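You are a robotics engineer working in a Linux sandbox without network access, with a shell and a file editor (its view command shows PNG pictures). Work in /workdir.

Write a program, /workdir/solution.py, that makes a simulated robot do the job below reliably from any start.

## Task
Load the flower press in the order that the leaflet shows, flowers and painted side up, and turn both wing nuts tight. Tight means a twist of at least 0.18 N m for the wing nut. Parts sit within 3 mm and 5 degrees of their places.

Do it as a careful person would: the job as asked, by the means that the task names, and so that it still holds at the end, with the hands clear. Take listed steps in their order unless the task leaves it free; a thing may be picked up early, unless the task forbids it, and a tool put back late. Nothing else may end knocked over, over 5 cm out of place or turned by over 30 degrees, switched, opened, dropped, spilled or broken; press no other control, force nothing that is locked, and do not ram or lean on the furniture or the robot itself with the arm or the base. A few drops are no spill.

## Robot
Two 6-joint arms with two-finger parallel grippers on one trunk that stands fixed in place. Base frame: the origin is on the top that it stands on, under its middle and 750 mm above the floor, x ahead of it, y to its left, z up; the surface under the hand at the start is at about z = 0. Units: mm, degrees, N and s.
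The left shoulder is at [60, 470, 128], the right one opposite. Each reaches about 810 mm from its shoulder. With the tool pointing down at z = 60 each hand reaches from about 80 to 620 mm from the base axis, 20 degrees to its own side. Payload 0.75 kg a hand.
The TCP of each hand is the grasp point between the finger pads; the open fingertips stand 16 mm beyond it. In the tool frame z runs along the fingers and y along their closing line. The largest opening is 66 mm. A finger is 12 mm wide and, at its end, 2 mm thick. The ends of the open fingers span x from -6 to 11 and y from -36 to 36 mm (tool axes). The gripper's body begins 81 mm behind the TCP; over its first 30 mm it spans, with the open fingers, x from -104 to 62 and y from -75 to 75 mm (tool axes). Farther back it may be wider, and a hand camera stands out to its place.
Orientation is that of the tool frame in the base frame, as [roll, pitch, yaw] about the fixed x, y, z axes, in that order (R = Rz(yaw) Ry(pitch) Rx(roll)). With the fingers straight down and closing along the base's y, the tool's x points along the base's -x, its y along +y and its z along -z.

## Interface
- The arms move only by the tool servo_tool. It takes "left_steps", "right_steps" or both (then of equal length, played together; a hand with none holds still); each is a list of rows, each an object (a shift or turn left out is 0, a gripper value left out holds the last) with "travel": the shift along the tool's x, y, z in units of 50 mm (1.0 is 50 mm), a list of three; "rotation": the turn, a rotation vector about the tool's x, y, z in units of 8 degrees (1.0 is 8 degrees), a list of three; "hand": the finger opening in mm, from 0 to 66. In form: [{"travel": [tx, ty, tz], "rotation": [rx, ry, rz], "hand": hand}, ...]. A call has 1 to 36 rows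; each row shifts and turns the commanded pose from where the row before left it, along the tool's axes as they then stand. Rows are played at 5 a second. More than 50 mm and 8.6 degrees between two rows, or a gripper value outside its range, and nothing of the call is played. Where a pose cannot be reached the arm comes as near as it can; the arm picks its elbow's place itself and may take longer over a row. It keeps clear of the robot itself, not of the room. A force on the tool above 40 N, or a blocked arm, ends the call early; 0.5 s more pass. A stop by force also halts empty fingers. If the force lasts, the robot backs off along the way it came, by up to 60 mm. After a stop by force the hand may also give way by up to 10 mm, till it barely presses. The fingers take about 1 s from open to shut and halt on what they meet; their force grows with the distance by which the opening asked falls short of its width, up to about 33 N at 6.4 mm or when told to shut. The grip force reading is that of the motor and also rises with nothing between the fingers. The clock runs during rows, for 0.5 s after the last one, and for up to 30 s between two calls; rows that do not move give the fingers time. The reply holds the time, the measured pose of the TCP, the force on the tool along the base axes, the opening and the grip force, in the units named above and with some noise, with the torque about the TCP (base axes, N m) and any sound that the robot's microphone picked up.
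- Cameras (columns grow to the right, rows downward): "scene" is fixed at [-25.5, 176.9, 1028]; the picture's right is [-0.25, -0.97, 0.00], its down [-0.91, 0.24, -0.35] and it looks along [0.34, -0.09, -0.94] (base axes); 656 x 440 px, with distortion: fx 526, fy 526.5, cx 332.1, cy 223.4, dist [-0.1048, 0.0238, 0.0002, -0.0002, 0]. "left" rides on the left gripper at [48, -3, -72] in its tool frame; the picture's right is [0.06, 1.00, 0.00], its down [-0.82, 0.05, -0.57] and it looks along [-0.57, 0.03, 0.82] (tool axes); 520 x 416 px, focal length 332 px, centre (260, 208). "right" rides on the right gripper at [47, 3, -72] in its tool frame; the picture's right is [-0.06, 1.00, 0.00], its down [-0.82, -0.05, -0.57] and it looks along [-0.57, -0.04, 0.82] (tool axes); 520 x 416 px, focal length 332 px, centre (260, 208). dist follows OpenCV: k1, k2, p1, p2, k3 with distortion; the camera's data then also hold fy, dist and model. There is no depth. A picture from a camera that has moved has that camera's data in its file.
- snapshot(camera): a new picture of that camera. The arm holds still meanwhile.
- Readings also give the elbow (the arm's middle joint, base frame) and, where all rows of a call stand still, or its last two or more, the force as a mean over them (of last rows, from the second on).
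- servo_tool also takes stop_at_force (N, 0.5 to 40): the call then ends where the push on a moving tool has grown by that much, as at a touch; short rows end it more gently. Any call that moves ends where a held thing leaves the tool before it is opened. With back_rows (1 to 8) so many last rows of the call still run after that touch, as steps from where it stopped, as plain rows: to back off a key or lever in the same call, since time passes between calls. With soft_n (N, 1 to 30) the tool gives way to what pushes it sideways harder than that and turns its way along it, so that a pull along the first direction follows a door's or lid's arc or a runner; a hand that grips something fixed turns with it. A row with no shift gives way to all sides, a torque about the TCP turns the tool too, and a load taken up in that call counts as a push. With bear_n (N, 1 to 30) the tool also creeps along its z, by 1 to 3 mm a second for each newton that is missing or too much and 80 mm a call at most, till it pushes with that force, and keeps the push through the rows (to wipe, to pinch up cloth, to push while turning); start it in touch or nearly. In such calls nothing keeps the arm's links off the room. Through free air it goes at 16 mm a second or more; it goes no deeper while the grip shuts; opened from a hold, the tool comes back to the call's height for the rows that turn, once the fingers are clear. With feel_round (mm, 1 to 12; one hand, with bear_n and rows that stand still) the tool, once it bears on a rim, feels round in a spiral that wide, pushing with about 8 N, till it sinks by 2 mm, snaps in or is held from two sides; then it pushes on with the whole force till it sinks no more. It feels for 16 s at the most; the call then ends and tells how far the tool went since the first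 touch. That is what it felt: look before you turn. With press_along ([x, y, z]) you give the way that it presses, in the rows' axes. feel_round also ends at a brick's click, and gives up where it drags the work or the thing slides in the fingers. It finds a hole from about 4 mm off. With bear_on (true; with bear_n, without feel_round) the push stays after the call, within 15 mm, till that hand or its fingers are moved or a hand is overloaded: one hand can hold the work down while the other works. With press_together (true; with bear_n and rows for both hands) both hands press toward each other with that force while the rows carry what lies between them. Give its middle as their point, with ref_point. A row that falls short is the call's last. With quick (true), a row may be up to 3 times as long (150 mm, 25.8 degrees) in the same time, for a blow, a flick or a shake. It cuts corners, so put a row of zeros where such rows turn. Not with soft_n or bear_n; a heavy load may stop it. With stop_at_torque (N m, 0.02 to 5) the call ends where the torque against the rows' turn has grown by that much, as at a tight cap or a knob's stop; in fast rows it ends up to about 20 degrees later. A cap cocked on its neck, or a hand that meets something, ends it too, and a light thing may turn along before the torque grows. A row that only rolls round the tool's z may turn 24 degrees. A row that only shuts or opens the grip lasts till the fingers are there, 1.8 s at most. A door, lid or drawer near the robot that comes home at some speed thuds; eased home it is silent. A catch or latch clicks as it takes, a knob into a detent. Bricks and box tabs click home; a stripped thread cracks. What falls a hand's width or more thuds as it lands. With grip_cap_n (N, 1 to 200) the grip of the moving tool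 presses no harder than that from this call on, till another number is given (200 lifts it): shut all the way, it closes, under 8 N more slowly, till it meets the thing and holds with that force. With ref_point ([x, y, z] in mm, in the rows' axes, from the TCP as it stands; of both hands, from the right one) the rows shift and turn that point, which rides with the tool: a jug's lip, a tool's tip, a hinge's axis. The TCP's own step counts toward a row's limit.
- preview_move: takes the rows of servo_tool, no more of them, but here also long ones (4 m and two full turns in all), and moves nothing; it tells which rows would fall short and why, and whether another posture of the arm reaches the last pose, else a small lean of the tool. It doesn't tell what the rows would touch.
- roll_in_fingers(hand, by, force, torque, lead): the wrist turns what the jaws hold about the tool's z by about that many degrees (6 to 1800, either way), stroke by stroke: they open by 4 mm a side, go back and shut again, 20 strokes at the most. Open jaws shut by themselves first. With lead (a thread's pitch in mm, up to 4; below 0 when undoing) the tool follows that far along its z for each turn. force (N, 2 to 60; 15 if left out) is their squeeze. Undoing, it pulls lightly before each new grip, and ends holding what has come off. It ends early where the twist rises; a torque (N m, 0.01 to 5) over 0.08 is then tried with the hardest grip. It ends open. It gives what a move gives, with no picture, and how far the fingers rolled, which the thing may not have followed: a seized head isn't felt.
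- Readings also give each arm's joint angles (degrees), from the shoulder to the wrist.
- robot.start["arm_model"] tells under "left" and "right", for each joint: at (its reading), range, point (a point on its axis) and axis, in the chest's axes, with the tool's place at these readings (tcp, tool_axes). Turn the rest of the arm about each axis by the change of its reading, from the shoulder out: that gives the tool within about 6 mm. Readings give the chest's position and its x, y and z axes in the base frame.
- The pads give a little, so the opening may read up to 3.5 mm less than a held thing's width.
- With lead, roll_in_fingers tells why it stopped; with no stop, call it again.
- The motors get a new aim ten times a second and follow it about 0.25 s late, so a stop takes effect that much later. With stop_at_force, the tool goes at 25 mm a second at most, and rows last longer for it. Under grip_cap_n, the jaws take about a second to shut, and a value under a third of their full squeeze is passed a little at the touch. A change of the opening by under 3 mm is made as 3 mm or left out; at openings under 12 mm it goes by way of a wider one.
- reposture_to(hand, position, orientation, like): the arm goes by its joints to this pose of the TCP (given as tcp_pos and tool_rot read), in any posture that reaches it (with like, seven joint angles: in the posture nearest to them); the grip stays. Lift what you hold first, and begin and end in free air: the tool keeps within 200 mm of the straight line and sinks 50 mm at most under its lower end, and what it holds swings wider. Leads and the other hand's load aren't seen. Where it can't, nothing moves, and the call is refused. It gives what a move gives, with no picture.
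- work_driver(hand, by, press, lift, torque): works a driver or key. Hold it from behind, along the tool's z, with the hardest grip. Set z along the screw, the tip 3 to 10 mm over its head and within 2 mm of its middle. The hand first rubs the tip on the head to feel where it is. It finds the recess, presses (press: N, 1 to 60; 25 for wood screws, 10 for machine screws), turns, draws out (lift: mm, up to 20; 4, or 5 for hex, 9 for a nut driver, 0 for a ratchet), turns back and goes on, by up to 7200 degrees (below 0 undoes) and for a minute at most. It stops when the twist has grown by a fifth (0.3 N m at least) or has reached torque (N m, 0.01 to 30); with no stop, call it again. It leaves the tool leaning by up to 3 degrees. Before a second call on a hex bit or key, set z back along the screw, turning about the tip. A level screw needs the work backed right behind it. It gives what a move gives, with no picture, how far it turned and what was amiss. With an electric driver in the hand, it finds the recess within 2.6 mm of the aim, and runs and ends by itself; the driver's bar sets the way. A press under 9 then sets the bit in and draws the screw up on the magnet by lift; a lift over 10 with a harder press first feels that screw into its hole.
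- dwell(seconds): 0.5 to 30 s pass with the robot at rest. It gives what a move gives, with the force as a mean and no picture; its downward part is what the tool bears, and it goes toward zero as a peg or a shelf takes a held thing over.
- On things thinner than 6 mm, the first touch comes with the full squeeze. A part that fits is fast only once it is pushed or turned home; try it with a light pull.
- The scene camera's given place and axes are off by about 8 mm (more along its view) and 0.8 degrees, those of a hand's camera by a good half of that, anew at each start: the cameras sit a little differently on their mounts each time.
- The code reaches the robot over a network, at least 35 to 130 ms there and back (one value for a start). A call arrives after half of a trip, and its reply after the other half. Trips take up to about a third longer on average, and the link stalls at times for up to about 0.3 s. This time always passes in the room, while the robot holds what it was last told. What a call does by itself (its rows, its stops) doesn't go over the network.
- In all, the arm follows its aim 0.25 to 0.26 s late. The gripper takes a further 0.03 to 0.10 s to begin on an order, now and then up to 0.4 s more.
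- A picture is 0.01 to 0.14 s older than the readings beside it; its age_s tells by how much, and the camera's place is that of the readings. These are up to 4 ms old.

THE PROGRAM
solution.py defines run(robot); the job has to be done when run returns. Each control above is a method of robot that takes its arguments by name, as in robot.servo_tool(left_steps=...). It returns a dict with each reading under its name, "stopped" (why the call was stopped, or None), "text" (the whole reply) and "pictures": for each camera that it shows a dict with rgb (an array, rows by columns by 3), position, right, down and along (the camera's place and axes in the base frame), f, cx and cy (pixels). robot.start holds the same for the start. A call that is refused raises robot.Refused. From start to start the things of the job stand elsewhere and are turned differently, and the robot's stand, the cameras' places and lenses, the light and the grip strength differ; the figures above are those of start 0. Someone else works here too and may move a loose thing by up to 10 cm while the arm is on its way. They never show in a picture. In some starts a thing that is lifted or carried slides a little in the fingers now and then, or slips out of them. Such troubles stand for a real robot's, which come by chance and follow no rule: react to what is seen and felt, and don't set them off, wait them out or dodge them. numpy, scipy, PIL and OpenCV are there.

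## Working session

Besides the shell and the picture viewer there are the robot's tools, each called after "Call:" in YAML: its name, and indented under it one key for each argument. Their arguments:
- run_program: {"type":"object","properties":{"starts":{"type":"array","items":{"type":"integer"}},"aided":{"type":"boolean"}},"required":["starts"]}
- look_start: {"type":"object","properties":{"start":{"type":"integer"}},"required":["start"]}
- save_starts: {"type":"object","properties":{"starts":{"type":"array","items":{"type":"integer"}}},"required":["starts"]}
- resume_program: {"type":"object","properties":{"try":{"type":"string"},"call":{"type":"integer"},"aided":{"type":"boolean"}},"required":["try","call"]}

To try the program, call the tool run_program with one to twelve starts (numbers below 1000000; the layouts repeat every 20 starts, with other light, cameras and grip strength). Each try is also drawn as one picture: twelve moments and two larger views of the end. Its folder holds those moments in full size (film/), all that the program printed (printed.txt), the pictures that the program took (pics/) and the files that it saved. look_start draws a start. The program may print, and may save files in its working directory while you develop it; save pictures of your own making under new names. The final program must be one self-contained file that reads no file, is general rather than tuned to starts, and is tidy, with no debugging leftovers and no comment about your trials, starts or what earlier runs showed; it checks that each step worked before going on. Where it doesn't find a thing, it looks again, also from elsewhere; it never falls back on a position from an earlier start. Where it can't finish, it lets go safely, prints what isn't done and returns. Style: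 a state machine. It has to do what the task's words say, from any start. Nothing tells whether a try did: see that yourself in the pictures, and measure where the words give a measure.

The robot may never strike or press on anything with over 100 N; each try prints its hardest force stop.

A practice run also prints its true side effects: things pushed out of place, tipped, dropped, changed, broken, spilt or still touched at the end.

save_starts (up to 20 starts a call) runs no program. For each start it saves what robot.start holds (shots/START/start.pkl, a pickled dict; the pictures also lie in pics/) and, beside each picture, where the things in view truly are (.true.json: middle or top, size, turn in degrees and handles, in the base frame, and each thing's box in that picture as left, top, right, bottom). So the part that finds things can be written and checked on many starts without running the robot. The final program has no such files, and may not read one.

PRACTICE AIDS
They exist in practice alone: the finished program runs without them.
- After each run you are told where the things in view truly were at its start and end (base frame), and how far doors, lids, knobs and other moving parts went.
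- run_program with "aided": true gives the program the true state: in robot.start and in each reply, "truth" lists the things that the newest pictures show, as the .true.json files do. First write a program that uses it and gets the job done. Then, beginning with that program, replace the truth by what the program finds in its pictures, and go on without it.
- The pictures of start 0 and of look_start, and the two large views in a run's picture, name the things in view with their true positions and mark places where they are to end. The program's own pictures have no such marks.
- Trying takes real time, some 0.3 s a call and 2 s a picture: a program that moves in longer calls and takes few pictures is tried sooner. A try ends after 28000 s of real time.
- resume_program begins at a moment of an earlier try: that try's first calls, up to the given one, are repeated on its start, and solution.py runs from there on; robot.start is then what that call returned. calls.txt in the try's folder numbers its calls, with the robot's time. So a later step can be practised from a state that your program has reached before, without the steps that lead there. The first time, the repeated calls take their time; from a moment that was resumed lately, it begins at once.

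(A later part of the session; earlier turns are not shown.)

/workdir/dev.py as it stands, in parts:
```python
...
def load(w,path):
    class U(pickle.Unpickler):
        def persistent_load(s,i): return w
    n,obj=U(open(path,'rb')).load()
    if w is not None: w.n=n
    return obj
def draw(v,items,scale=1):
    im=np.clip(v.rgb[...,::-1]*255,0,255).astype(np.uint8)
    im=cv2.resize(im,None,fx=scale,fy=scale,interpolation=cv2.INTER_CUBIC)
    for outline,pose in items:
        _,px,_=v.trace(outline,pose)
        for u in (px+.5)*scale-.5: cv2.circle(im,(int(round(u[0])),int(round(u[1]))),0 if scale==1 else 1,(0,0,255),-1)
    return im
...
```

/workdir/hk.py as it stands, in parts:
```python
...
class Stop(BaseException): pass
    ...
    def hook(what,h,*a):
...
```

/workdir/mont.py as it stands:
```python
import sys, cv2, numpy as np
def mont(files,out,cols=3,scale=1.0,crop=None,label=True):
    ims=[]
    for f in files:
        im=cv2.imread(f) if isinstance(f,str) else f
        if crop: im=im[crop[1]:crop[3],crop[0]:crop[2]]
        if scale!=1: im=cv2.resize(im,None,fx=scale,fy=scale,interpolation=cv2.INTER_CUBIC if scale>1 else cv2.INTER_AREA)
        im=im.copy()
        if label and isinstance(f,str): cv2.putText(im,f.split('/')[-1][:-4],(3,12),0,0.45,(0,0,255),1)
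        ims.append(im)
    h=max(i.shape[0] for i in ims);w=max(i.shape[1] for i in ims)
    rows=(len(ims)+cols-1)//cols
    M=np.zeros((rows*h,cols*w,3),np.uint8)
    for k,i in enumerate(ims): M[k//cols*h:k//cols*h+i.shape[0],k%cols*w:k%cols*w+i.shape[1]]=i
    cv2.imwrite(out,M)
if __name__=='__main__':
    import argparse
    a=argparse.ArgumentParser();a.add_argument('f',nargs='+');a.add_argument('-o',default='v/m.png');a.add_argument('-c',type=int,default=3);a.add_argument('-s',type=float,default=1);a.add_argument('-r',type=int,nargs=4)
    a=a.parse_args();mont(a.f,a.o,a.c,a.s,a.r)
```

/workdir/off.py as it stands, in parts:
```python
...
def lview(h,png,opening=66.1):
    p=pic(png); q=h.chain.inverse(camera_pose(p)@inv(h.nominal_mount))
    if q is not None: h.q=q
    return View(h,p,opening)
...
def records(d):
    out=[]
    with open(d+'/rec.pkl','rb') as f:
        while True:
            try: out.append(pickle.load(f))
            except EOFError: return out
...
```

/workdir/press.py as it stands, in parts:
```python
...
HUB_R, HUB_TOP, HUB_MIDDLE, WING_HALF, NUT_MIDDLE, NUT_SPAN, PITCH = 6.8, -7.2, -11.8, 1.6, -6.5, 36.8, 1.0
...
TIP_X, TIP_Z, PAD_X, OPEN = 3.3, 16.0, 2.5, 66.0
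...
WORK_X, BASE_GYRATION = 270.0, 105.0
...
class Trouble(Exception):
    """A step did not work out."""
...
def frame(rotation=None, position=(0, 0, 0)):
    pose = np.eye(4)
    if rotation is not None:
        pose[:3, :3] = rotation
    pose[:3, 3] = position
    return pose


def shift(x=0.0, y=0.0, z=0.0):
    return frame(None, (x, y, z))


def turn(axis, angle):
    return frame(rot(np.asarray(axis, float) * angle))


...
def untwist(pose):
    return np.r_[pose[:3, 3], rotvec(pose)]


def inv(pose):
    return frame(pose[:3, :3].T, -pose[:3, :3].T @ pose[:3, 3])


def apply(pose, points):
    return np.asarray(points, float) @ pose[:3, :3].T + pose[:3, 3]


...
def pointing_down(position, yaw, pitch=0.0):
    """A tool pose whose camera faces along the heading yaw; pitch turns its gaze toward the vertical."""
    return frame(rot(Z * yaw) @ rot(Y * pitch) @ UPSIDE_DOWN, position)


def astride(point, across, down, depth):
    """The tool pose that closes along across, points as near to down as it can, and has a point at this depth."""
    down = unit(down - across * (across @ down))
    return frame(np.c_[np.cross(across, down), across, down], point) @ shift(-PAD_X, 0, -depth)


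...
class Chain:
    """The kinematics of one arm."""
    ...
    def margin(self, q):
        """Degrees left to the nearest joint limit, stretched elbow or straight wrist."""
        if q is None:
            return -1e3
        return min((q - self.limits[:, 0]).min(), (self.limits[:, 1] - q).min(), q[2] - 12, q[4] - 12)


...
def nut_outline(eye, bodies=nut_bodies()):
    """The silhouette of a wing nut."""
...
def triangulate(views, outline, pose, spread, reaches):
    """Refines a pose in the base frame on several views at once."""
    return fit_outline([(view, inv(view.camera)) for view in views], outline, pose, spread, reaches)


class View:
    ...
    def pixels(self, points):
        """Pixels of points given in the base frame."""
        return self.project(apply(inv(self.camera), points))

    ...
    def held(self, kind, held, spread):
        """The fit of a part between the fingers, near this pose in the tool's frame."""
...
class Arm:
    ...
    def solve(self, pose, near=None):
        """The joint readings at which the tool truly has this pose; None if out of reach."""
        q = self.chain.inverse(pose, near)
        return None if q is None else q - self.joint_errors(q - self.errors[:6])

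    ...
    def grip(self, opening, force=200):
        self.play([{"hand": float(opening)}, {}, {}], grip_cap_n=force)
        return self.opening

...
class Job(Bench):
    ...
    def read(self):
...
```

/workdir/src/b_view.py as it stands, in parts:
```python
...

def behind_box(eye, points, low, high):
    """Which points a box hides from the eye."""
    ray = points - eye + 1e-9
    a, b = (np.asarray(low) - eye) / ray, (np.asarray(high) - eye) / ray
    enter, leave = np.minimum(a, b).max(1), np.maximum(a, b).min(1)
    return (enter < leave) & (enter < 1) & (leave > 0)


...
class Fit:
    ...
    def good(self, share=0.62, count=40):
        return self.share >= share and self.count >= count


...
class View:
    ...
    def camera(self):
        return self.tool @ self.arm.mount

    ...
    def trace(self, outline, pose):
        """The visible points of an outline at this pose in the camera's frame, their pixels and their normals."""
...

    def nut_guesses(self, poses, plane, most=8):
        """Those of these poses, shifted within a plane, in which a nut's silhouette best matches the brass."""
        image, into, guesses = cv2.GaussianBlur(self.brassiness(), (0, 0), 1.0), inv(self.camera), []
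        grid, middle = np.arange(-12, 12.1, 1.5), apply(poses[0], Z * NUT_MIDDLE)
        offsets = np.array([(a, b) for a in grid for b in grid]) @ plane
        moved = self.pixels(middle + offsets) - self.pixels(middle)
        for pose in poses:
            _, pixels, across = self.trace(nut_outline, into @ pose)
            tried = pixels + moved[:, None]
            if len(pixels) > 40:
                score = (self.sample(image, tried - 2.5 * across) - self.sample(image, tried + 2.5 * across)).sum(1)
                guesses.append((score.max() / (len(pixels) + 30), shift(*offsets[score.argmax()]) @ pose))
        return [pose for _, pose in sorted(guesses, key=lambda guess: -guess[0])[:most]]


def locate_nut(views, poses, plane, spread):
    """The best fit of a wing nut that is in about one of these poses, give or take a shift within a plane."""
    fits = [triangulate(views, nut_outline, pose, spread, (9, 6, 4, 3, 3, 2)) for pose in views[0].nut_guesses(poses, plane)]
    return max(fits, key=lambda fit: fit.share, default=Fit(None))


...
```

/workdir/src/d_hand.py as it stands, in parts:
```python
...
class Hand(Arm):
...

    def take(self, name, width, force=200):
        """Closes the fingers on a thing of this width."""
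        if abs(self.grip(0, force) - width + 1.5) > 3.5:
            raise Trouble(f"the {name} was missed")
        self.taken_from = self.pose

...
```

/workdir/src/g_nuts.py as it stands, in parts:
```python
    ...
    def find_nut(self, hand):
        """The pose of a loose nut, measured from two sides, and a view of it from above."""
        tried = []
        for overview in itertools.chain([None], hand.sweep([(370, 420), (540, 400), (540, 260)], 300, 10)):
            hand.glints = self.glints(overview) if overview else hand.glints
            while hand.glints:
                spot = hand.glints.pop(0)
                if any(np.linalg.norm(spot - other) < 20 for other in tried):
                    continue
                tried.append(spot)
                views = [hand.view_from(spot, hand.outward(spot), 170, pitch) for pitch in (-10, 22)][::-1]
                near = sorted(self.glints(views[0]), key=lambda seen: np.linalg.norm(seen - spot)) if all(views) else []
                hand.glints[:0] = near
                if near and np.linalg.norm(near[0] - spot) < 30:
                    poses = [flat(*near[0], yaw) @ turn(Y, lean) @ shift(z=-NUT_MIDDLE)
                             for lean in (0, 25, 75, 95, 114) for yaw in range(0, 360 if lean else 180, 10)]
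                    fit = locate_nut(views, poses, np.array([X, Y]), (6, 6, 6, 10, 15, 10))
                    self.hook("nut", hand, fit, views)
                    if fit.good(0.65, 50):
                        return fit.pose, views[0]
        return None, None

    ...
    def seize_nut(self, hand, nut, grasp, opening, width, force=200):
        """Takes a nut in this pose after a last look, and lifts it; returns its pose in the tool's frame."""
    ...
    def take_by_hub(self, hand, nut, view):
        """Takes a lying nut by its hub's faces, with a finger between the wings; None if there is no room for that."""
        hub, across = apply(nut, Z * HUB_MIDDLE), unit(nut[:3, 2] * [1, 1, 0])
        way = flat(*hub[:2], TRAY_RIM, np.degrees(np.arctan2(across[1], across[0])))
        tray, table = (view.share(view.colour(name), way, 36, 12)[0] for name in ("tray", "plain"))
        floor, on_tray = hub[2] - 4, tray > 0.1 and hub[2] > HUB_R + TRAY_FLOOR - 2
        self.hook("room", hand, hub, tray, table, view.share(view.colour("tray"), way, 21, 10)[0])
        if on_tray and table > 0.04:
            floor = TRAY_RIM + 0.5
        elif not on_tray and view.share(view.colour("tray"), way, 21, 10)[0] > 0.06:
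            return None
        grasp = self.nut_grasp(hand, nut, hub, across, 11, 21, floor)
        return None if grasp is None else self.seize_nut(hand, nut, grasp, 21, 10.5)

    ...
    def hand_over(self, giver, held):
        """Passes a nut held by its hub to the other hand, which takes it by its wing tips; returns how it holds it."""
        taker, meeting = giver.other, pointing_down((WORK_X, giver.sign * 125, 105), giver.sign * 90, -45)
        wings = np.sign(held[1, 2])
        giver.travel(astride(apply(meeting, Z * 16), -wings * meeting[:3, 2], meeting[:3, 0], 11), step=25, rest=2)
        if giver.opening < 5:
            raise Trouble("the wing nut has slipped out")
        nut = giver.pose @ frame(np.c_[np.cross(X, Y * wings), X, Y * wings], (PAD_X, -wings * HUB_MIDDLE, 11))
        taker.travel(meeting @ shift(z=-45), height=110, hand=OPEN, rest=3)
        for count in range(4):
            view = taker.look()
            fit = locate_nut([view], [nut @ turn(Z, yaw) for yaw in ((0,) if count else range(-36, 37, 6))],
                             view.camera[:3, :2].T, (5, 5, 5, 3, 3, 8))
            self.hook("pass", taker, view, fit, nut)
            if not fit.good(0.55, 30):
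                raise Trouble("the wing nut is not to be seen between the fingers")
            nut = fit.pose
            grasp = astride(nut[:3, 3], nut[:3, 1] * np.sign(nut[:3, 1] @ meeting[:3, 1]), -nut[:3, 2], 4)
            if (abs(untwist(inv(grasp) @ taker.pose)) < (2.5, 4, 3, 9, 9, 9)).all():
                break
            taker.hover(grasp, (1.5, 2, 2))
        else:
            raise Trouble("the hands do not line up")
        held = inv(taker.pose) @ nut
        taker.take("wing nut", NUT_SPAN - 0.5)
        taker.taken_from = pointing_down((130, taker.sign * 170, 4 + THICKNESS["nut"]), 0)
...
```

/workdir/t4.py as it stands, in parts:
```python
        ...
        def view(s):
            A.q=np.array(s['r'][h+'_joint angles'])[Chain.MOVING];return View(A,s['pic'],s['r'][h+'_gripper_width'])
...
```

```bash
cd /workdir; cat src/f_plates.py; cat runs/039*/out.txt | cut -c1-260; ls runs/039*/
```

```text
    # Onto the bolts

    def thread(self, hand, kind, held, end=0):
        """Brings a held part down over the bolt at one end (1 or -1), or a plate over both (0)."""
        height = BOLT_TOP + THICKNESS[kind]
        holes = [0 * X] if end else [X * HOLE_X, -X * HOLE_X]
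        spread = (0.7, 0.7, 4, 0.7, 3, 0.1) if end else (3, 0.7, 4, 0.5, 3, 0.7)
        hand.travel(self.bolt(end, height + 20 - BASE_TOP) @ inv(held), height=110, rest=2)
        for x, y in ((0, 0), (0, 0), (-1.2, 0), (1.2, 0), (0, 1), (0, -1), (-2.2, 0), (2.2, 0)):
            if hand.opening < 5:
                raise Trouble(f"the {kind} has slipped out")
            held = hand.look().held(kind, held, spread).pose
            about = rotvec(frame(UPSIDE_DOWN) @ held)
            level = frame(UPSIDE_DOWN @ rot(about * [0, 0.7 * (abs(about[1]) > 6), 1]), held[:3, 3])
            on_tips = self.watch(hand) @ shift(end * HOLE_X + 0.5 + x, y, height - BASE_TOP) @ inv(level)
            command = hand.hover(shift(z=6) @ on_tips, (1.0, 1.0, 5), 0 if end else 1.2, rounds=6)
            self.hook("hover", hand, on_tips, held)
            command = hand.sink(command, (hand.pose - on_tips)[2, 3] + (7 if kind == "washer" else 11), quiver=1.3)
            spread = (2, 0.7, 4, 0.7, 12, 0.1) if end else spread
            fit = hand.look().held(kind, held, spread)
            sunk = height - apply(hand.pose @ fit.pose, holes)[:, 2]
            self.hook("end", hand, on_tips, sunk, fit)
            if sunk.min() > 3.5:
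                return on_tips
            hand.rise(command, 20)
        raise Trouble(f"the {kind} does not go onto the bolts")

    def release(self, hand, on_tips, level, opening):
        """Lowers the fingertips along the bolts to this height, lets go and rises."""
        low = shift(z=level + TIP_Z - on_tips[2, 3]) @ on_tips
        hand.move(low, step=8)
        hand.let_go(opening)
        hand.move(shift(z=TRAVEL_Z - low[2, 3]) @ low, rest=2)

    def push_home(self, hand, kind, end):
        """Presses a part that hangs on the bolts down, with the fingertips astride the bolt or in the plate's middle."""
        top = self.bolt(end, self.stack + self.covered[end < 0] * abs(end) + THICKNESS[kind] + 1 + TIP_Z)
        pose = pointing_down(top[:3, 3], heading(top)) @ shift(-TIP_X)
        above = shift(z=BOLT_TOP + 14 + TIP_Z - pose[2, 3]) @ pose
        hand.travel(above, hand=13.0)
        hand.hover(above, (1.5, 1.2, 4))
        hand.move(pose, step=5)
        hand.back_out()

    def in_place(self, hand, kind, end):
        """Whether a part is seen to lie on top of what the press holds so far."""
        for distance, swing in ((0, 0), (220, 0), (240, -60)):
            pose = self.bolt(end, self.stack + self.covered[end < 0] * abs(end) + THICKNESS[kind])
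            if not distance:
                view = hand.look()
            elif end:
                view = hand.view_from(pose[:3, 3], swing * hand.sign, distance - 90, 25)
            else:
                view = hand.view_from(pose[:3, 3], (swing - 30) * hand.sign, distance)
            if view and (view.shows_ring if end else view.shows_plate)(kind, pose):
                return True
        return False

    # Plates

    def loose_plates(self, hand, kind):
        """Rough poses of loose plates of this kind: first those seen before, then what a new search finds."""
        for name in sorted((name for name in hand.things if name[0] == kind), key=lambda name: hand.things[name][0, 3]):
            yield hand.things.pop(name)
        for view in hand.sweep([(340, 290)], 330):
            yield from (fit.pose for fit in view.plates(kind)
                        if apart(fit.pose, self.base) > 25 and self.link.clear(fit.pose[:3, 3], 0))

    def pick_plate(self, hand, kind):
        """Takes a plate by its long edges; returns its pose in the tool's frame, or None if the hand finds none."""
        for rough in self.loose_plates(hand, kind):
            rough = levelled(rough, rough[2, 3], hand.outward(rough[:3, 3]) - hand.sign * 70)
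            view = hand.view_from(rough[:3, 3], heading(rough), 200)
            fit = view.locate(plate_outline(kind), rough, 8, 6) if view else Fit(None)
            self.hook("plate", hand, fit, rough, view, kind)
            if not fit.good(0.7) or view.plate_kind(fit.pose) != kind:
                continue
            on_rails = fit.pose[2, 3] - THICKNESS[kind] > RAIL_TOP - 5
            plate = levelled(fit.pose, RAIL_TOP + THICKNESS[kind] if on_rails else fit.pose[2, 3], heading(rough))
            floor = TRAY_FLOOR if on_rails else max(-1.0, plate[2, 3] - THICKNESS[kind] - 2)
            grasp = pointing_down((*plate[:2, 3], floor + TIP_Z), heading(plate)) @ shift(-TIP_X)
            if not hand.reaches(shift(z=30) @ grasp):
                continue
            hand.move(shift(z=30) @ grasp, step=25, rest=1)
            fit = hand.look().locate(plate_outline(kind), plate)
            self.hook("close", hand, fit, plate)
            if not fit.good(0.55) or apart(fit.pose, plate) > 6:
                continue
            if on_rails:
                hand.hover(shift(z=1) @ grasp, (3, 2, 2), 1.0, rounds=3)
            else:
                hand.touch_down(grasp, 15, (3, 2, 5))
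            held = inv(hand.pose) @ plate
            hand.take(kind, PLATE_WIDTH, 20)
            hand.move(hand.raised(grasp, TRAVEL_Z))
            return frame(UPSIDE_DOWN, held[:3, 3] * [1, 0, 1])
        return None

    # Spacers and washers

    def find_ring(self, hand, kind):
        """The pose of a loose spacer or washer, measured from two sides, and a view of it from above."""
        for view in hand.sweep([(320, 410), (450, 400), (320, 280)], 270, 20):
            for rough in sorted(view.rings(kind, 15), key=lambda fit: -fit.share):
                spot = rough.pose[:3, 3]
                if not rough.good(0.55, 25) or min(apart(rough.pose, self.bolt(end)) for end in (1, -1)) < 40:
                    continue
                views = [hand.view_from(spot, hand.outward(spot), 170, pitch) for pitch in (-5, 20)]
                near = [fit.pose for fit in views[1].rings(kind, 15) if apart(fit.pose, rough.pose) < 12] if all(views) else []
                if near:
                    fit = triangulate(views, ring_outline(kind), shift(*near[0][:3, 3]), (5, 5, 5, 1, 1, 0.1), (9, 6, 4, 3, 3))
                    self.hook("ring", hand, fit, views, kind)
                    if fit.good(0.75, 70):
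                        return shift(*fit.pose[:3, 3]), views[1]
        return None, None

    def pick_ring(self, hand, kind):
        """Takes a spacer or a washer; returns its pose in the tool's frame, or None if the hand finds none."""
        ring, view = self.find_ring(hand, kind)
        if ring is None:
            return None
        radius, outward = RING_RADIUS[kind], hand.outward(ring[:3, 3])
        swing = min(range(-90, 91, 15), key=lambda swing: abs(swing) / 600 + sum(
            view.clutter(ring @ turn(Z, outward + swing) @ shift(0, s * (radius + 6.5), -5), 16, 9) for s in (1, -1)))
        floor = max(ring[2, 3] - (13 if kind == "spacer" else 11), -1.0)
        grasp = pointing_down((*ring[:2, 3], floor + TIP_Z), outward + swing) @ shift(-TIP_X)
        hand.travel(shift(z=30) @ grasp, height=70, step=25, hand=2 * radius + 16)
        hand.touch_down(grasp, 21, (1.5, 2, 5))
        held = inv(hand.pose) @ ring
        hand.take(kind, 2 * radius)
        self.hook("gripped", hand, swing, held, hand.opening)
        hand.move(shift(z=25) @ grasp, step=10)
        return frame(UPSIDE_DOWN, held[:3, 3] * [1, 0, 1])
STATE fetch_nut ('nut', 1) t 0 call 80 real 0 [275.1    3.98   3.58] [([276.0, 6.0, 41.0], 4.0, 0)]
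  nut 178 [ 602.05 -362.23    4.45  -57.63  115.2     2.56] 0.9 148.0 [([396.0, -340.0, 12.0], -171.0, 90), ([607.0, -357.0, 6.0], -57.0, 114)]
  room 178 [ 610.95 -356.33    9.47] 0.0 0.6065659933943089 0.0
  before 182 [-0.97  0.2   2.85] 0.86 66.0
  landed 198 [ 0.99 -0.11  1.52  0.17  0.11  0.02] [0.6, 1.2, 0.4]
  gripped 10.5 [  1.47 -10.52  15.54] 11.4
STATE pass_nut ('nut', 1) t 206 call 97 real 34 [275.1    3.98   3.58] [([276.0, 6.0, 41.0], 4.0, 0)]
TROUBLE 206 call 97 pass_nut the right hand cannot reach [ 268. -144.  125.] None
STATE check_base ('nut', 1) t 228 call 107 real 59 [275.1    3.98   3.58] [([276.0, 6.0, 41.0], 4.0, 0)]
STATE fetch_base ('nut', 1) t 231 call 109 real 61 [274.87   2.95   3.36] [([276.0, 6.0, 41.0], 4.0, 0)]
STATE study ('nut', 1) t 231 call 109 real 61 [274.87   2.95   3.36] [([276.0, 6.0, 41.0], 4.0, 0)]
STATE fetch_nut ('nut', 1) t 231 call 109 real 61 [274.87   2.95   3.36] [([276.0, 6.0, 41.0], 4.0, 0)]
  nut 246 [ 394.03 -335.41   11.25 -171.41   90.29   -1.23] 0.95 155.0 [([396.0, -340.0, 12.0], -171.0, 90), ([470.0, -341.0, 11.0], -73.0, 114)]
  room 246 [ 395.79 -347.07   11.31] 0.6277756605691057 0.0 0.37259590955284555
  before 248 [ 0.13 -0.01  0.76] 0.77 63.0
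  landed 262 [ 0.89  0.04  1.57 -0.1   0.47 -0.19] [0.3, -1.2, -0.8]
TROUBLE 268 call 127 fetch_nut the wing nut was missed None
STATE check_base ('nut', 1) t 275 call 131 real 99 [274.87   2.95   3.36] [([276.0, 6.0, 41.0], 4.0, 0)]
STATE fetch_base ('nut', 1) t 278 call 133 real 101 [274.83   2.6    3.33] [([276.0, 6.0, 41.0], 4.0, 0)]
STATE study ('nut', 1) t 278 call 133 real 101 [274.83   2.6    3.33] [([276.0, 6.0, 41.0], 4.0, 0)]
STATE fetch_nut ('nut', 1) t 278 call 133 real 101 [274.83   2.6    3.33] [([276.0, 6.0, 41.0], 4.0, 0)]
  nut 286 [ 385.85 -308.97    8.33 -171.84  111.04   -1.59] 0.81 123.0 [([388.0, -313.0, 11.0], -172.0, 114), ([470.0, -341.0, 11.0], -73.0, 114)]
  before 291 [-0.22 -0.26  0.71] 0.77 59.0
  landed 305 [-0.12 -5.65 -6.6   1.06 -0.17  0.1 ] [3.7, 2.0, 5.7]
TROUBLE 312 call 148 fetch_nut the wing nut was missed None
STATE check_base ('nut', 1) t 318 call 152 real 143 [274.83   2.6    3.33] [([276.0, 6.0, 41.0], 4.0, 0)]
STATE fetch_base ('nut', 1) t 321 call 154 real 146 [274.78   3.15   3.36] [([276.0, 6.0, 41.0], 4.0, 0)]
STATE study ('nut', 1) t 321 call 154 real 146 [274.78   3.15   3.36] [([276.0, 6.0, 41.0], 4.0, 0)]
STATE fetch_nut ('nut', 1) t 321 call 154 real 146 [274.78   3.15   3.36] [([276.0, 6.0, 41.0], 4.0, 0)]
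  nut 329 [ 386.69 -308.08    7.66 -173.12  113.33   -1.31] 0.85 132.0 [([389.0, -312.0, 11.0], -171.0, 114), ([471.0, -340.0, 11.0], -72.0, 114)]
  room 329 [ 387.88 -318.85   12.34] 0.33531345274390245 0.08275692327235773 0.2105738694105691
  before 332 [-0.01  0.19  1.65] 0.75 60.0
  landed 345 [0.24 0.19 1.35 0.13 0.06 0.25] [0.3, 0.2, -1.0]
  gripped 10.5 [ 2.29 10.68 19.46] 9.4
STATE pass_nut ('nut', 1) t 348 call 169 real 172 [274.78   3.15   3.36] [([276.0, 6.0, 41.0], 4.0, 0)]
  pass 355 [ 0.33  1.18 -1.11  0.53  2.15  9.66] in tool [  -6.13    0.53   46.43    3.54   -0.36 -170.68] 0.54 37.0 9.3
TROUBLE 355 call 172 pass_nut the wing nut is not to be seen between the fingers None
STATE check_base ('nut', 1) t 381 call 184 real 217 [274.78   3.15   3.36] [([276.0, 6.0, 41.0], 4.0, 0)]
STATE fetch_base ('nut', 1) t 383 call 186 real 219 [275.01   2.78   3.36] [([276.0, 6.0, 41.0], 4.0, 0)]
STATE study ('nut', 1) t 383 call 186 real 219 [275.01   2.78   3.36] [([276.0, 6.0, 41.0], 4.0, 0)]
STATE fetch_nut ('nut', 1) t 383 call 186 real 219 [275.01   2.78   3.36] [([276.0, 6.0, 41.0], 4.0, 0)]
  nut 402 [ 314.93 -236.67   14.68  -81.51   28.22   -3.3 ] 0.35 47.0 [([295.0, -209.0, 96.0], -137.0, 94), ([471.0, -340.0, 11.0], -72.0, 114)]
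  nut 412 [ 321.84 -198.29   14.45  -93.02   24.68   -1.8 ] 0.37 49.0 [([298.0, -175.0, 98.0], -133.0, 94), ([471.0, -340.0, 11.0], -72.0, 114)]
  nut 440 [ 17.83 -35.52  -0.92 -51.05 114.56   0.44] 0.39 56.0 [([43.0, -21.0, 97.0], -91.0, 94), ([471.0, -340.0, 11.0], -72.0, 114)]
  nut 442 [  4.98 -63.27   7.52  27.64 109.39  -3.53] 0.25 39.0 [([45.0, -22.0, 95.0], -91.0, 94), ([471.0, -340.0, 11.0], -72.0, 114)]
  nut 445 [ 21.58 -24.66  16.34 -87.53  30.47  -7.84] 0.56 55.0 [([48.0, -23.0, 92.0], -92.0, 94), ([471.0, -340.0, 11.0], -72.0, 114)]
  nut 449 [ 27.61 -43.79  -2.06 -51.2  113.09  -4.25] 0.54 68.0 [([52.0, -27.0, 88.0], -92.0, 94), ([471.0, -340.0, 11.0], -72.0, 114)]
  nut 457 [   6.73  -66.5     8.98 -131.51  110.97   -0.82] 0.28 34.0 [([50.0, -33.0, 84.0], -92.0, 94), ([471.0, -340.0, 11.0], -72.0, 114)]
  nut 465 [   0.12  -74.06    5.34 -138.19  113.09    3.33] 0.29 39.0 [([42.0, -38.0, 80.0], -91.0, 94), ([471.0, -340.0, 11.0], -72.0, 114)]
TROUBLE 526 call 360 fetch_nut no loose wing nut is to be seen None
STATE check_base ('nut', 1) t 531 call 364 real 422 [275.01   2.78   3.36] [([276.0, 6.0, 41.0], 4.0, 0)]
STATE fetch_base ('nut', 1) t 534 call 367 real 427 [274.92   3.13   3.38] [([276.0, 6.0, 41.0], 4.0, 0)]
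STATE study ('nut', 1) t 534 call 367 real 427 [274.92   3.13   3.38] [([276.0, 6.0, 41.0], 4.0, 0)]
STATE fetch_nut ('nut', 1) t 534 call 367 real 427 [274.92   3.13   3.38] [([276.0, 6.0, 41.0], 4.0, 0)]
  nut 540 [  15.14  -73.25   12.34 -118.09   28.86   -4.67] 0.41 53.0 [([43.0, -39.0, 81.0], -91.0, 93), ([471.0, -340.0, 11.0], -72.0, 114)]
  nut 543 [   2.65  -75.77    8.08 -135.39  111.67   -0.67] 0.29 37.0 [([44.0, -40.0, 81.0], -91.0, 93), ([471.0, -340.0, 11.0], -72.0, 114)]
  nut 545 [  26.26  -57.84   14.84 -140.12   82.66    0.19] 0.42 60.0 [([46.0, -41.0, 80.0], -91.0, 93), ([471.0, -340.0, 11.0], -72.0, 114)]
TROUBLE 585 call 425 fetch_nut no loose wing nut is to be seen None
END 594 ['fit a nut', 'fit a nut', 'tighten a nut', 'tighten a nut', 'put the press back']
calls.txt
ck_107.pkl
ck_109.pkl
ck_131.pkl
ck_133.pkl
ck_152.pkl
ck_154.pkl
ck_169.pkl
ck_184.pkl
ck_186.pkl
ck_364.pkl
ck_367.pkl
ck_80.pkl
ck_97.pkl
film
film.png
n01_nut.png
n02_before.png
n03_nut.png
n04_before.png
n05_nut.png
n06_before.png
n07_nut.png
n08_before.png
n09_pass.png
n10_nut.png
n11_nut.png
n12_nut.png
n13_nut.png
n14_nut.png
n15_nut.png
n16_nut.png
n17_nut.png
n18_nut.png
n19_nut.png
n20_nut.png
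out.txt
pics
printed.txt
rec.pkl
solution.py
start.pkl
```

```bash
cd /workdir; cat off.py | head -80; cat dev.py | head -80; ls runs/039*/pics | sed -n 1,12p; cat t21.py
```

```text
"""offline helpers"""
import pickle, time, json, glob, numpy as np, cv2
import press as P
from press import *
from dev import load, draw, xyh
from mont import mont
np.set_printoptions(precision=2,suppress=True,linewidth=170)
class FakeRobot:
    def __init__(s,start): s.start=start
def pic(png):
    d=json.load(open(png[:-4]+'.json')); d['rgb']=cv2.imread(png)[...,::-1].copy(); return d
def lview(h,png,opening=66.1):
    p=pic(png); q=h.chain.inverse(camera_pose(p)@inv(h.nominal_mount))
    if q is not None: h.q=q
    return View(h,p,opening)
def last(): return sorted(glob.glob('/workdir/runs/*'))[-1]

class End(BaseException): pass
def records(d):
    out=[]
    with open(d+'/rec.pkl','rb') as f:
        while True:
            try: out.append(pickle.load(f))
            except EOFError: return out
class Replay:
    """gives back the recorded replies of a run, with its pictures"""
    class Refused(Exception): pass
    def __init__(s,d,n0=0):
        s.start=pickle.load(open(d+'/start.pkl','rb')); s.recs=records(d); s.i=0; s.n=n0; s.truth=s.start.get('truth'); s.t=0
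        pngs=[p for p in sorted(glob.glob(d+'/pics/*.png'))]
        ns=sum(r[0]=='snapshot' for r in s.recs); s.pngs=pngs[len(pngs)-ns:]; s.k=0
    def __getattr__(s,name):
        def g(**k):
            if s.i>=len(s.recs): raise End('recording over')
            n,a,r=s.recs[s.i]; s.i+=1; s.n+=1
            if n!=name: raise End(f'diverged at {s.n}: {name} for {n}')
            if isinstance(r,str): raise s.Refused(r)
            if name=='snapshot':
                s.png=s.pngs[s.k]; s.k+=1
                r['pictures'][a['camera']]['rgb']=cv2.imread(s.png)[...,::-1].copy()
            if r.get('truth'): s.truth=r['truth']
            s.t=r.get('time_s',s.t)
            return r
        return g
"""dev harness: logging, checkpoints, truth"""
import sys, os, pickle, time, copy
sys.path.insert(0,'/workdir')
import numpy as np, cv2
import press as P
from press import *
np.set_printoptions(precision=2,suppress=True,linewidth=170)
OUT=None
def pr(*a):
    global OUT
    if OUT is None: OUT=open('out.txt','w')
    print(*a,file=OUT,flush=True)
REC=None
def strip(r):
    r=dict(r)
    if 'pictures' in r: r['pictures']={c:{a:b for a,b in p.items() if a!='rgb'} for c,p in r['pictures'].items()}
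    return r
def rec(x):
    global REC
    if REC is None: REC=open('rec.pkl','wb')
    pickle.dump(x,REC); REC.flush()
class Wrap:
    """counts calls, keeps newest truth"""
    def __init__(s,robot,n=0):
        s._r=robot; s.start=robot.start; s.Refused=robot.Refused; s.n=n; s.truth=robot.start.get('truth'); s.t=0
        pickle.dump(robot.start,open('start.pkl','wb'))
    def __getattr__(s,name):
        f=getattr(s._r,name)
        def g(**k):
            s.n+=1
            try: r=f(**k)
            except s.Refused as e:
                rec((name,k,'refused '+str(e))); raise
            rec((name,k,strip(r)))
            if r.get('truth'): s.truth=r['truth']
            if 'time_s' in r: s.t=r['time_s']
            return r
        return g
def true(w,word):
    return [(t['centre'],t['yaw'],t['tilt']) for t in (w.truth or []) if word in t['name']]
class Pk(pickle.Pickler):
    def persistent_id(s,o): return 'robot' if isinstance(o,Wrap) else None
def save(w,obj,name):
    with open(f'ck_{name}.pkl','wb') as f:
        p=Pk(f);p.dump((w.n,obj))
    pr('checkpoint',name,'call',w.n,'t',w.t)
def load(w,path):
    class U(pickle.Unpickler):
        def persistent_load(s,i): return w
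    n,obj=U(open(path,'rb')).load()
    if w is not None: w.n=n
    return obj
def draw(v,items,scale=1):
    im=np.clip(v.rgb[...,::-1]*255,0,255).astype(np.uint8)
    im=cv2.resize(im,None,fx=scale,fy=scale,interpolation=cv2.INTER_CUBIC)
    for outline,pose in items:
        _,px,_=v.trace(outline,pose)
        for u in (px+.5)*scale-.5: cv2.circle(im,(int(round(u[0])),int(round(u[1]))),0 if scale==1 else 1,(0,0,255),-1)
    return im
def xyh(p): return np.r_[p[:3,3],heading(p),tilt(p)]
104_right.json
104_right.png
106_right.json
106_right.png
108_right.json
108_right.png
111_right.json
111_right.png
113_right.json
113_right.png
138_left.json
138_left.png
import sys
from off import *
d,a,b=sys.argv[1],int(sys.argv[2]),int(sys.argv[3]); side=sys.argv[4] if len(sys.argv)>4 else 'right'
n0=int(sys.argv[5]) if len(sys.argv)>5 else 0
for i,(n,k,r) in enumerate(records(d),1+n0):
    if a<=i<=b and not isinstance(r,str) and n!='snapshot':
        rows=k.get('left_steps') or k.get('right_steps') or []
        print(i,n[:5],'L' if 'left_steps' in k else 'R',len(rows),[x['hand'] for x in rows if 'hand' in x],r['time_s'],r[side+'_tcp_pos'],r[side+'_tool_rot'],'F',r[side+'_wrist_force'],'w',r[side+'_gripper_width'],r[side+'_finger_force'],(r['stopped'] or '')[:60])
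```

```bash
cd /workdir; cat exp1.py | head -60; cat build.sh
```

```text
from dev import *
def pick(w,J,h,name,force=15,prot=4):
    kind=name[0]; p=h.things[name]; top=p[2,3]
    yaw=-h.sign*90+wrap(heading(p)+h.sign*90,180); p=flat(*p[:3,3],yaw)
    v=h.view_from(p[:3,3],yaw,200,20)
    f=v.locate(plate_outline(kind),p,8,6); pr('plate',xyh(f.pose),f.share,f.count)
    p=levelled(f.pose,top,yaw)
    g=pointing_down(p[:3,3]+Z*(TIP_Z-THICKNESS[kind]-prot),heading(p))@shift(-TIP_X)
    h.move(shift(z=25)@g,step=25)
    t=w.t; ok=h.settle(g,(1,1.2,.6),3); pr('settle',ok,w.t-t,untwist(inv(g)@h.pose))
    rel=inv(h.pose)@p
    pr('grip',h.grip(0,force),J.link.reply[h.side+'_finger_force'],untwist(inv(g)@h.pose))
    h.move(shift(z=TRAVEL_Z-g[2,3])@g,rest=2)
    return rel
def in_hand(h,v,kind,rel,spread=(3,.7,2,.7,2,.7)):
    prior=inv(h.mount)@rel
    f=v.fit(plate_outline(kind),prior,spread,(12,8,5,3,2,2))
    return h.mount@f.pose,f
def rd(rel): return np.r_[rel[:3,3],rotvec(np.diag([-1.,1,-1])@rel[:3,:3])]
def in_hand2(h,v,kind,rel):
    prior=inv(h.mount)@rel
    f=v.fit(plate_outline(kind),prior,(2,.7,3,.7,2,.7),(5,4,3,2,2))
    return h.mount@f.pose,f
def remeasure(w,J,h,kind,rel,b,verbose=False):
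    bs=[]
    for dy in (50,-50):
        above=shift(z=BOLT_TOP-BASE_TOP+THICKNESS[kind]+16)@b
        h.move(above@shift(y=dy)@inv(rel),rest=2)
        v=h.look(); rel,f=in_hand2(h,v,kind,rel)
        pts=v.project(apply(f.pose,[[87,28,0],[-87,28,0],[-87,-28,0],[87,-28,0]]))
        m=np.zeros(v.free.shape,np.uint8);cv2.fillPoly(m,[np.round(pts).astype(np.int32)],1)
        v.free&=m==0
        fb=v.locate(base_outline(J.stack),b); bs.append(xyh(fb.pose))
        if verbose: pr('   in hand',rd(rel),round(f.share,2),'base',xyh(fb.pose),fb.count)
    m=np.mean(bs,0)
    return rel,flat(m[0],m[1],BASE_TOP,m[3])
from scipy.spatial.transform import Rotation as SR
def anchor(w,J,h):
    r=h.chain.pose(h.q)
    J.link.reply=w.reposture_to(hand=h.side,position=r[:3,3].tolist(),orientation=SR.from_matrix(r[:3,:3]).as_euler('xyz',degrees=True).tolist()); h.aim=r
def hover(h,pose,rounds=2):
    goal,bias=h.solve(pose),np.zeros(6); path=h.line(h.q,pose,20.)
    for c in range(rounds):
        h.follow(path+h.shaking(goal+bias,12),step=49,swing=8.4)
        path,bias=[],bias+(goal-h.q)/(c+1)
    return bias
#!/bin/bash
cd /workdir; cat src/*.py > press.py
```

```bash
cd /workdir; cat > t30.py <<'E'
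from off import *
J=load(None,'runs/039_start13/ck_169.pkl')
for giver in J.hands:
    taker=giver.other
    for wings in (1,-1):
        out=[]
        for swing in (0,20,-20,40,-40):
            meeting=pointing_down((WORK_X,giver.sign*125,105),giver.sign*(90+swing),-45)
            sh=astride(apply(meeting,Z*16),-wings*meeting[:3,2],meeting[:3,0],11)
            q=giver.solve(sh); qt=taker.solve(meeting)
            print(giver.side,wings,swing,None if q is None else q.round(),round(giver.chain.margin(q)),'|',None if qt is None else qt.round(),round(taker.chain.margin(qt)))
E
python3 t30.py
cat > t31.py <<'E'
from off import *
J=load(None,'runs/039_start13/ck_169.pkl')
giver,taker=J.right,J.left
recs=records('runs/039_start13')
r=recs[171-81][2]
giver.q=np.array(r['right_joint angles'])[Chain.MOVING]
v=lview(taker,'runs/039_start13/pics/209_left.png')
wings=np.sign(J.held[1,2])
nut = giver.pose @ frame(np.c_[np.cross(X, Y * wings), X, Y * wings], (PAD_X, -wings * HUB_MIDDLE, 11))
def wings_outline(eye):
    p,n,t=nut_outline(eye); k=abs(p[:,1])>8.5
    return p[k],n[k],t[k]
ims=[]
res=[]
for yaw in range(-30,31,10):
  for x in (-5,0,5):
    f=triangulate([v],wings_outline,nut@shift(x)@turn(Z,yaw),(5,5,3,3,3,8),(12,9,6,4,3,2))
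    res.append((f.share,f))
    print(yaw,x,untwist(inv(nut)@f.pose),round(f.share,2),f.count)
f=max(res,key=lambda r:r[0])[1]
for o,p in ((nut_outline,nut),(wings_outline,f.pose)):
    u=v.pixels(nut[:3,3]).astype(int)*4
    ims.append(draw(v,[(o,inv(v.camera)@p)],4)[u[1]-220:u[1]+220,u[0]-260:u[0]+260])
cv2.imwrite('v/m.png',np.hstack(ims))
E
python3 t31.py
```

```text
left 1 0 [ 42.  -3. 132.  62.  36. 174.] 1 | [ 65.  34.  75.  34.  33. -44.] 21
left 1 20 [  53.   -8.  138.   59.   14. -162.] 2 | [ 61.  40.  64.  44.  51. -67.] 30
left 1 -20 [ 37.   5. 122.  55.  54. 163.] 12 | [71. 32. 78. -0. 24.  4.] 12
left 1 40 [ 65.  -8. 138. -60.  12. -20.] 0 | [ 58.  52.  42.  45.  74. -78.] 18
left 1 -40 [ 36.  14. 109.  47.  70. 154.] 21 | [ 76.  35.  74. -33.  34.  50.] 22
left -1 0 [ 41.  -2. 131.  62.  37.  -6.] 25 | [ 65.  34.  75.  34.  33. -44.] 21
left -1 20 [ 51.  -8. 137.  61.  15.  16.] 3 | [ 61.  40.  64.  44.  51. -67.] 30
left -1 -20 [ 37.   6. 121.  54.  55. -17.] 43 | [71. 32. 78. -0. 24.  4.] 12
left -1 40 [ 64.  -9. 138. -59.  11. 158.] -1 | [ 58.  52.  42.  45.  74. -78.] 18
left -1 -40 [ 36.  15. 108.  46.  71. -25.] 55 | [ 76.  35.  74. -33.  34.  50.] 22
right 1 0 [ 41.  -2. 131.  65.  36.  -6.] 24 | [ 66.  34.  75.  31.  33. -45.] 21
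right 1 20 [ 51.  -8. 137.  63.  15.  17.] 3 | [ 61.  40.  64.  41.  52. -68.] 30
right 1 -20 [ 36.   6. 120.  57.  54. -17.] 42 | [71. 32. 79. -3. 25.  3.] 13
right 1 40 [ 64.  -8. 138. -55.  11. 158.] -1 | [ 59.  52.  42.  42.  74. -78.] 18
right 1 -40 [ 35.  15. 108.  49.  70. -25.] 55 | [ 77.  34.  75. -36.  34.  50.] 22
right -1 0 [ 42.  -3. 132.  65.  36. 174.] 1 | [ 66.  34.  75.  31.  33. -45.] 21
right -1 20 [  52.   -8.  138.   63.   14. -162.] 2 | [ 61.  40.  64.  41.  52. -68.] 30
right -1 -20 [ 36.   5. 122.  58.  54. 163.] 12 | [71. 32. 79. -3. 25.  3.] 13
right -1 40 [ 65.  -8. 138. -58.  12. -19.] 0 | [ 59.  52.  42.  42.  74. -78.] 18
right -1 -40 [ 35.  14. 109.  49.  70. 155.] 20 | [ 77.  34.  75. -36.  34.  50.] 22
-30 -5 [ -4.7    2.12  -0.93   0.59  -0.09 -30.28] 0.32 12.0
-30 0 [ -1.33   0.43   0.11   0.28   1.66 -23.6 ] 0.35 13.0
-30 5 [  6.     0.47  -0.24   0.59   0.18 -26.75] 0.34 13.0
-20 -5 [ -5.18   2.7    0.15   0.02  -1.76 -15.46] 0.45 18.0
-20 0 [ -1.6    1.49  -5.06  -0.11   2.37 -10.31] 0.61 23.0
-20 5 [  6.26   2.39  -0.95  -0.44   1.34 -14.26] 0.46 17.0
-10 -5 [ -3.6    1.25   1.07   0.74  -1.03 -10.4 ] 0.46 18.0
-10 0 [-0.28  1.07 -4.08 -0.6   2.49 -6.19] 0.62 23.0
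-10 5 [ 4.72  1.   -0.4  -0.95  4.84 -7.61] 0.65 24.0
0 -5 [-5.23 -0.42  0.19  0.39  2.1  -3.17] 0.35 14.0
0 0 [ 1.85  0.74 -2.7  -0.23  4.48 -0.48] 1.0 38.0
0 5 [ 1.86  0.73 -2.66 -0.22  4.48 -0.49] 1.0 38.0
10 -5 [-4.73  2.33  0.78 -0.12 -2.85 15.44] 0.4 16.0
10 0 [ 0.43  0.92 -0.08  0.44  2.29  9.29] 0.55 21.0
10 5 [ 7.94 -1.64  3.66  1.71  0.62 11.25] 0.46 17.0
20 -5 [-3.38 -0.15 -0.43 -0.68 -0.52 22.61] 0.41 16.0
20 0 [-2.07  0.24 -2.53 -1.12  0.91 15.9 ] 0.43 16.0
20 5 [ 6.71 -0.89 -0.01  0.4   1.39 13.41] 0.43 16.0
30 -5 [-5.12 -1.01  1.31  1.33 -0.79 32.82] 0.32 12.0
30 0 [-1.04  3.16  1.64  0.12 -1.89 30.39] 0.26 10.0
30 5 [ 4.61 -2.44  0.38  0.35 -0.19 25.52] 0.39 15.0
```

View /workdir/v/m.png

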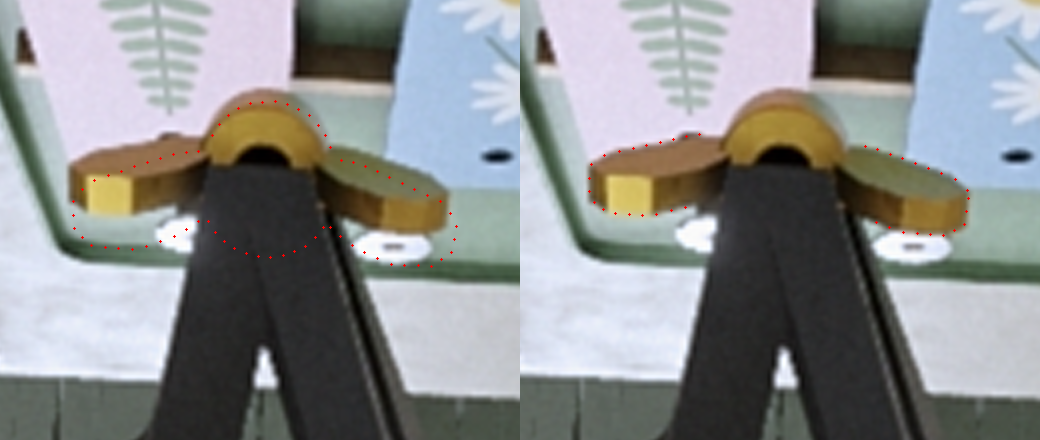

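```bash
cd /workdir; python3 - <<'E'
import re
def sub(path,a,b,n=1):
    s=open(path).read(); assert s.count(a)>=1,(path,a); open(path,'w').write(s.replace(a,b) if n==0 else s.replace(a,b,n))
sub('src/b_view.py','''def behind_box(''','''def wings_outline(eye):
    """What shows of a wing nut while fingers hold its hub."""
    outline = nut_outline(eye)
    return tuple(part[abs(outline[0][:, 1]) > HUB_R + 1.7] for part in outline)


def behind_box(''')
sub('src/b_view.py','def nut_guesses(self, poses, plane, most=8):','def nut_guesses(self, outline, poses, plane, most=8):')
sub('src/b_view.py','_, pixels, across = self.trace(nut_outline, into @ pose)','_, pixels, across = self.trace(outline, into @ pose)')
sub('src/b_view.py','if len(pixels) > 40:','if len(pixels) > 20:')
sub('src/b_view.py','''def locate_nut(views, poses, plane, spread):''','''def locate_nut(views, outline, poses, plane, spread):''')
sub('src/b_view.py','''    fits = [triangulate(views, nut_outline, pose, spread, (9, 6, 4, 3, 3, 2)) for pose in views[0].nut_guesses(poses, plane)]''',
'''    guesses = views[0].nut_guesses(outline, poses, plane)
    fits = [triangulate(views, outline, pose, spread, (9, 6, 4, 3, 3, 2)) for pose in guesses]''')
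sub('src/g_nuts.py','locate_nut(views, poses,','locate_nut(views, nut_outline, poses,')
sub('src/d_hand.py','''    def take(self, name, width, force=200):
        """Closes the fingers on a thing of this width."""
        if abs(self.grip(0, force) - width + 1.5) > 3.5:''','''    def take(self, name, width, force=200):
        """Closes the fingers on a thing of this width."""
        if not -5.5 < self.grip(0, force) - width < 3.5:''')
sub('src/g_nuts.py','self.seize_nut(hand, nut, grasp, 21, 10.5)','self.seize_nut(hand, nut, grasp, 21, 12.5, 12)')
sub('src/g_nuts.py','giver.sign * 90, -45)','giver.sign * 55, -45)')
sub('src/g_nuts.py','''            fit = locate_nut([view], [nut @ turn(Z, yaw) for yaw in ((0,) if count else range(-36, 37, 6))],
                             view.camera[:3, :2].T, (5, 5, 5, 3, 3, 8))
            self.hook("pass", taker, view, fit, nut)
            if not fit.good(0.55, 30):
                raise Trouble("the wing nut is not to be seen between the fingers")
            nut = fit.pose
''','''            poses = [nut @ turn(Z, yaw) for yaw in ((0, -4, 4) if count else range(-36, 37, 6))]
            fit = locate_nut([view], wings_outline, poses, view.camera[:3, :2].T, (5, 5, 4, 3, 3, 8))
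            self.hook("pass", taker, view, fit, nut)
            nut = fit.pose if fit.good(0.7, 20) else nut
''')
E
./build.sh; cat solution.py
```

```text
import sys; sys.path.insert(0,'/workdir')
from hk import *
def run(robot):
    nuts_only(robot,'/workdir/runs/033_start13/ck_80.pkl')
```

Call:
resume_program:
  try: "033_start13"
  call: 80
  aided: true

```text
start 13: the program ran to its end; ended at 360 s after 85 calls; force stops 0; side effects: none; picture: runs/040_start13/film.png
truly, at the start (base frame, mm): flower press base middle [339.0, 128.0, 41.0], turned 20.0 degrees; corrugated card middle [245.0, 320.0, 16.0], turned -89.0 degrees; lavender blotter middle [395.0, -220.0, 16.0], turned -91.0 degrees; corrugated card middle [319.0, 320.0, 16.0], turned -89.0 degrees; fern blotter middle [245.0, -220.0, 16.0], turned -90.0 degrees; corrugated card middle [395.0, 320.0, 16.0], turned -91.0 degrees; daisy blotter middle [319.0, -220.0, 16.0], turned -89.0 degrees; corrugated card middle [469.0, 320.0, 16.0], turned -91.0 degrees; painted top board middle [469.0, -220.0, 19.0], turned -90.0 degrees; bobbin spacer middle [297.0, 450.0, 12.0], turned -90.0 degrees; washer middle [247.0, -350.0, 15.0], turned -90.0 degrees; bobbin spacer middle [374.0, 500.0, 7.0], turned -114.0 degrees; washer middle [302.0, -350.0, 15.0], turned -90.0 degrees; wing nut middle [396.0, -340.0, 12.0], turned -171.0 degrees; wing nut middle [607.0, -357.0, 6.0], turned -57.0 degrees; blotter tray middle [357.0, -255.0, 9.0], turned -90.0 degrees
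truly, at the end (base frame, mm): flower press base middle [275.0, 8.0, 41.0], turned 3.0 degrees; corrugated card middle [245.0, 320.0, 16.0], turned -89.0 degrees; lavender blotter middle [395.0, -220.0, 16.0], turned -91.0 degrees; corrugated card middle [319.0, 320.0, 16.0], turned -89.0 degrees; fern blotter middle [245.0, -220.0, 16.0], turned -90.0 degrees; corrugated card middle [395.0, 320.0, 16.0], turned -91.0 degrees; daisy blotter middle [319.0, -220.0, 16.0], turned -89.0 degrees; corrugated card middle [469.0, 320.0, 16.0], turned -91.0 degrees; painted top board middle [469.0, -220.0, 19.0], turned -90.0 degrees; washer middle [247.0, -350.0, 15.0], turned -90.0 degrees; washer middle [302.0, -350.0, 15.0], turned -90.0 degrees; wing nut middle [207.0, 4.0, 85.0], turned 93.0 degrees; wing nut middle [343.0, 12.0, 85.0], turned -87.0 degrees; blotter tray middle [357.0, -255.0, 9.0], turned -90.0 degrees; card tray middle [357.0, 355.0, 7.0], turned -90.0 degrees; press leaflet middle [631.0, 66.0, 133.0], turned -92.0 degrees
```

```bash
cd /workdir; cat runs/040*/out.txt | cut -c1-220; python3 mont.py runs/040*/n*pass*.png runs/040*/n*held*.png -o v/m.png -c 4 -s 0.8
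```

```text
STATE fetch_nut ('nut', 1) t 0 call 80 real 0 [275.1    3.98   3.58] [([276.0, 6.0, 41.0], 4.0, 0)]
  nut 178 [ 602.13 -362.22    4.21  -57.48  114.76    1.78] 0.87 143.0 [([396.0, -340.0, 12.0], -171.0, 90), ([607.0, -357.0, 6.0], -57.0, 114)]
  room 178 [ 611.08 -356.33    9.15] 0.0 0.6002254827235772 0.0
  before 182 [-1.03  0.24  3.14] 0.86 66.0
  landed 197 [ 0.89  0.34  0.51 -0.02  0.1  -0.2 ] [-2.1, -0.5, 0.9]
  gripped 12.5 [  1.62 -11.06  16.43] 12.8
STATE pass_nut ('nut', 1) t 205 call 96 real 24 [275.1    3.98   3.58] [([276.0, 6.0, 41.0], 4.0, 0)]
  pass 213 [-3.04 -1.47 -6.81  2.84 -3.05 16.47] in tool [-7.05 -6.92 53.59  3.53 -3.41 16.2 ] 0.59 22.0 12.6
  pass 228 [-3.27 -1.69 -3.51 -0.01 -0.51  2.9 ] in tool [ 5.09 -2.05  5.9  -0.14 -0.6   2.93] 0.54 21.0 12.5
  held 233 [ 1.91 -0.03  2.29 -5.15 -5.7   0.31] 0.37 20.0 [([396.0, -340.0, 12.0], -171.0, 90), ([275.0, -130.0, 102.0], -149.0, 61)]
STATE fit_nut ('nut', 1) t 233 call 108 real 52 [275.1    3.98   3.58] [([276.0, 6.0, 41.0], 4.0, 0)]
  hover 258 [-0.4  -0.13  2.06 -0.1 ] held [ 1.23 -0.63  8.44 -5.01 -8.76  0.45]
  end [4.35] 0.74 40.0 [ 3.16 -0.98  5.83 -5.6  -9.14  0.45]
  nut 268 [342.18   8.    90.94  92.69   0.5   -0.19] 0.91 59.0 0.8427670858739837 [([396.0, -340.0, 12.0], -171.0, 90), ([343.0, 11.0, 85.0], -87.0, 0)]
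STATE fetch_nut ('nut', -1) t 268 call 122 real 88 [274.94   4.4    3.35] [([275.0, 7.0, 41.0], 4.0, 0)]
  nut 283 [ 393.96 -335.58   11.79 -171.33   90.58   -0.82] 0.96 155.0 [([396.0, -340.0, 12.0], -171.0, 90), ([343.0, 11.0, 85.0], -87.0, 0)]
  room 283 [ 395.74 -347.25   11.91] 0.6332094766260162 0.0 0.38410505589430893
  before 286 [0.24 0.09 0.58] 0.85 70.0
  landed 303 [ 0.85  0.6   1.66  0.1   0.47 -0.11] [1.4, 0.0, -1.4]
  gripped 12.5 [ 1.54 11.22 10.45] 12.6
STATE pass_nut ('nut', -1) t 310 call 142 real 126 [274.94   4.4    3.35] [([275.0, 7.0, 41.0], 4.0, 0)]
  pass 318 [-1.14  2.58 -3.11  3.4   0.01 -1.31] in tool [ -8.67  -2.59  48.39  -0.72   5.08 178.33] 1.0 40.0 12.6
  pass 325 [ 0.39  0.35 -0.9   0.04 -0.09  0.29] in tool [   3.26   -1.52    4.72    0.06   -0.22 -179.69] 0.95 39.0 12.6
  held 330 [  3.44  -0.4    4.91  -0.43   0.01 179.96] 0.91 48.0 [([275.0, -131.0, 101.0], -149.0, 46), ([343.0, 11.0, 85.0], -87.0, 0)]
STATE fit_nut ('nut', -1) t 330 call 152 real 150 [274.94   4.4    3.35] [([275.0, 7.0, 41.0], 4.0, 0)]
  hover 349 [0.58 0.71 0.99 0.07] held [  3.43  -0.43   4.93  -0.71   0.3  179.96]
  end [6.46] 0.98 49.0 [  2.94  -0.2    0.93   2.95  -2.17 179.9 ]
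  nut 360 [206.26   0.77  89.4   94.69   0.31   0.12] 0.81 52.0 0.7997935721544716 [([207.0, 4.0, 85.0], 93.0, 0), ([343.0, 12.0, 85.0], -87.0, 0)]
STATE tighten None t 360 call 165 real 184 [274.32   5.04   3.46] [([275.0, 8.0, 41.0], 3.0, 0)]
stopped early
```

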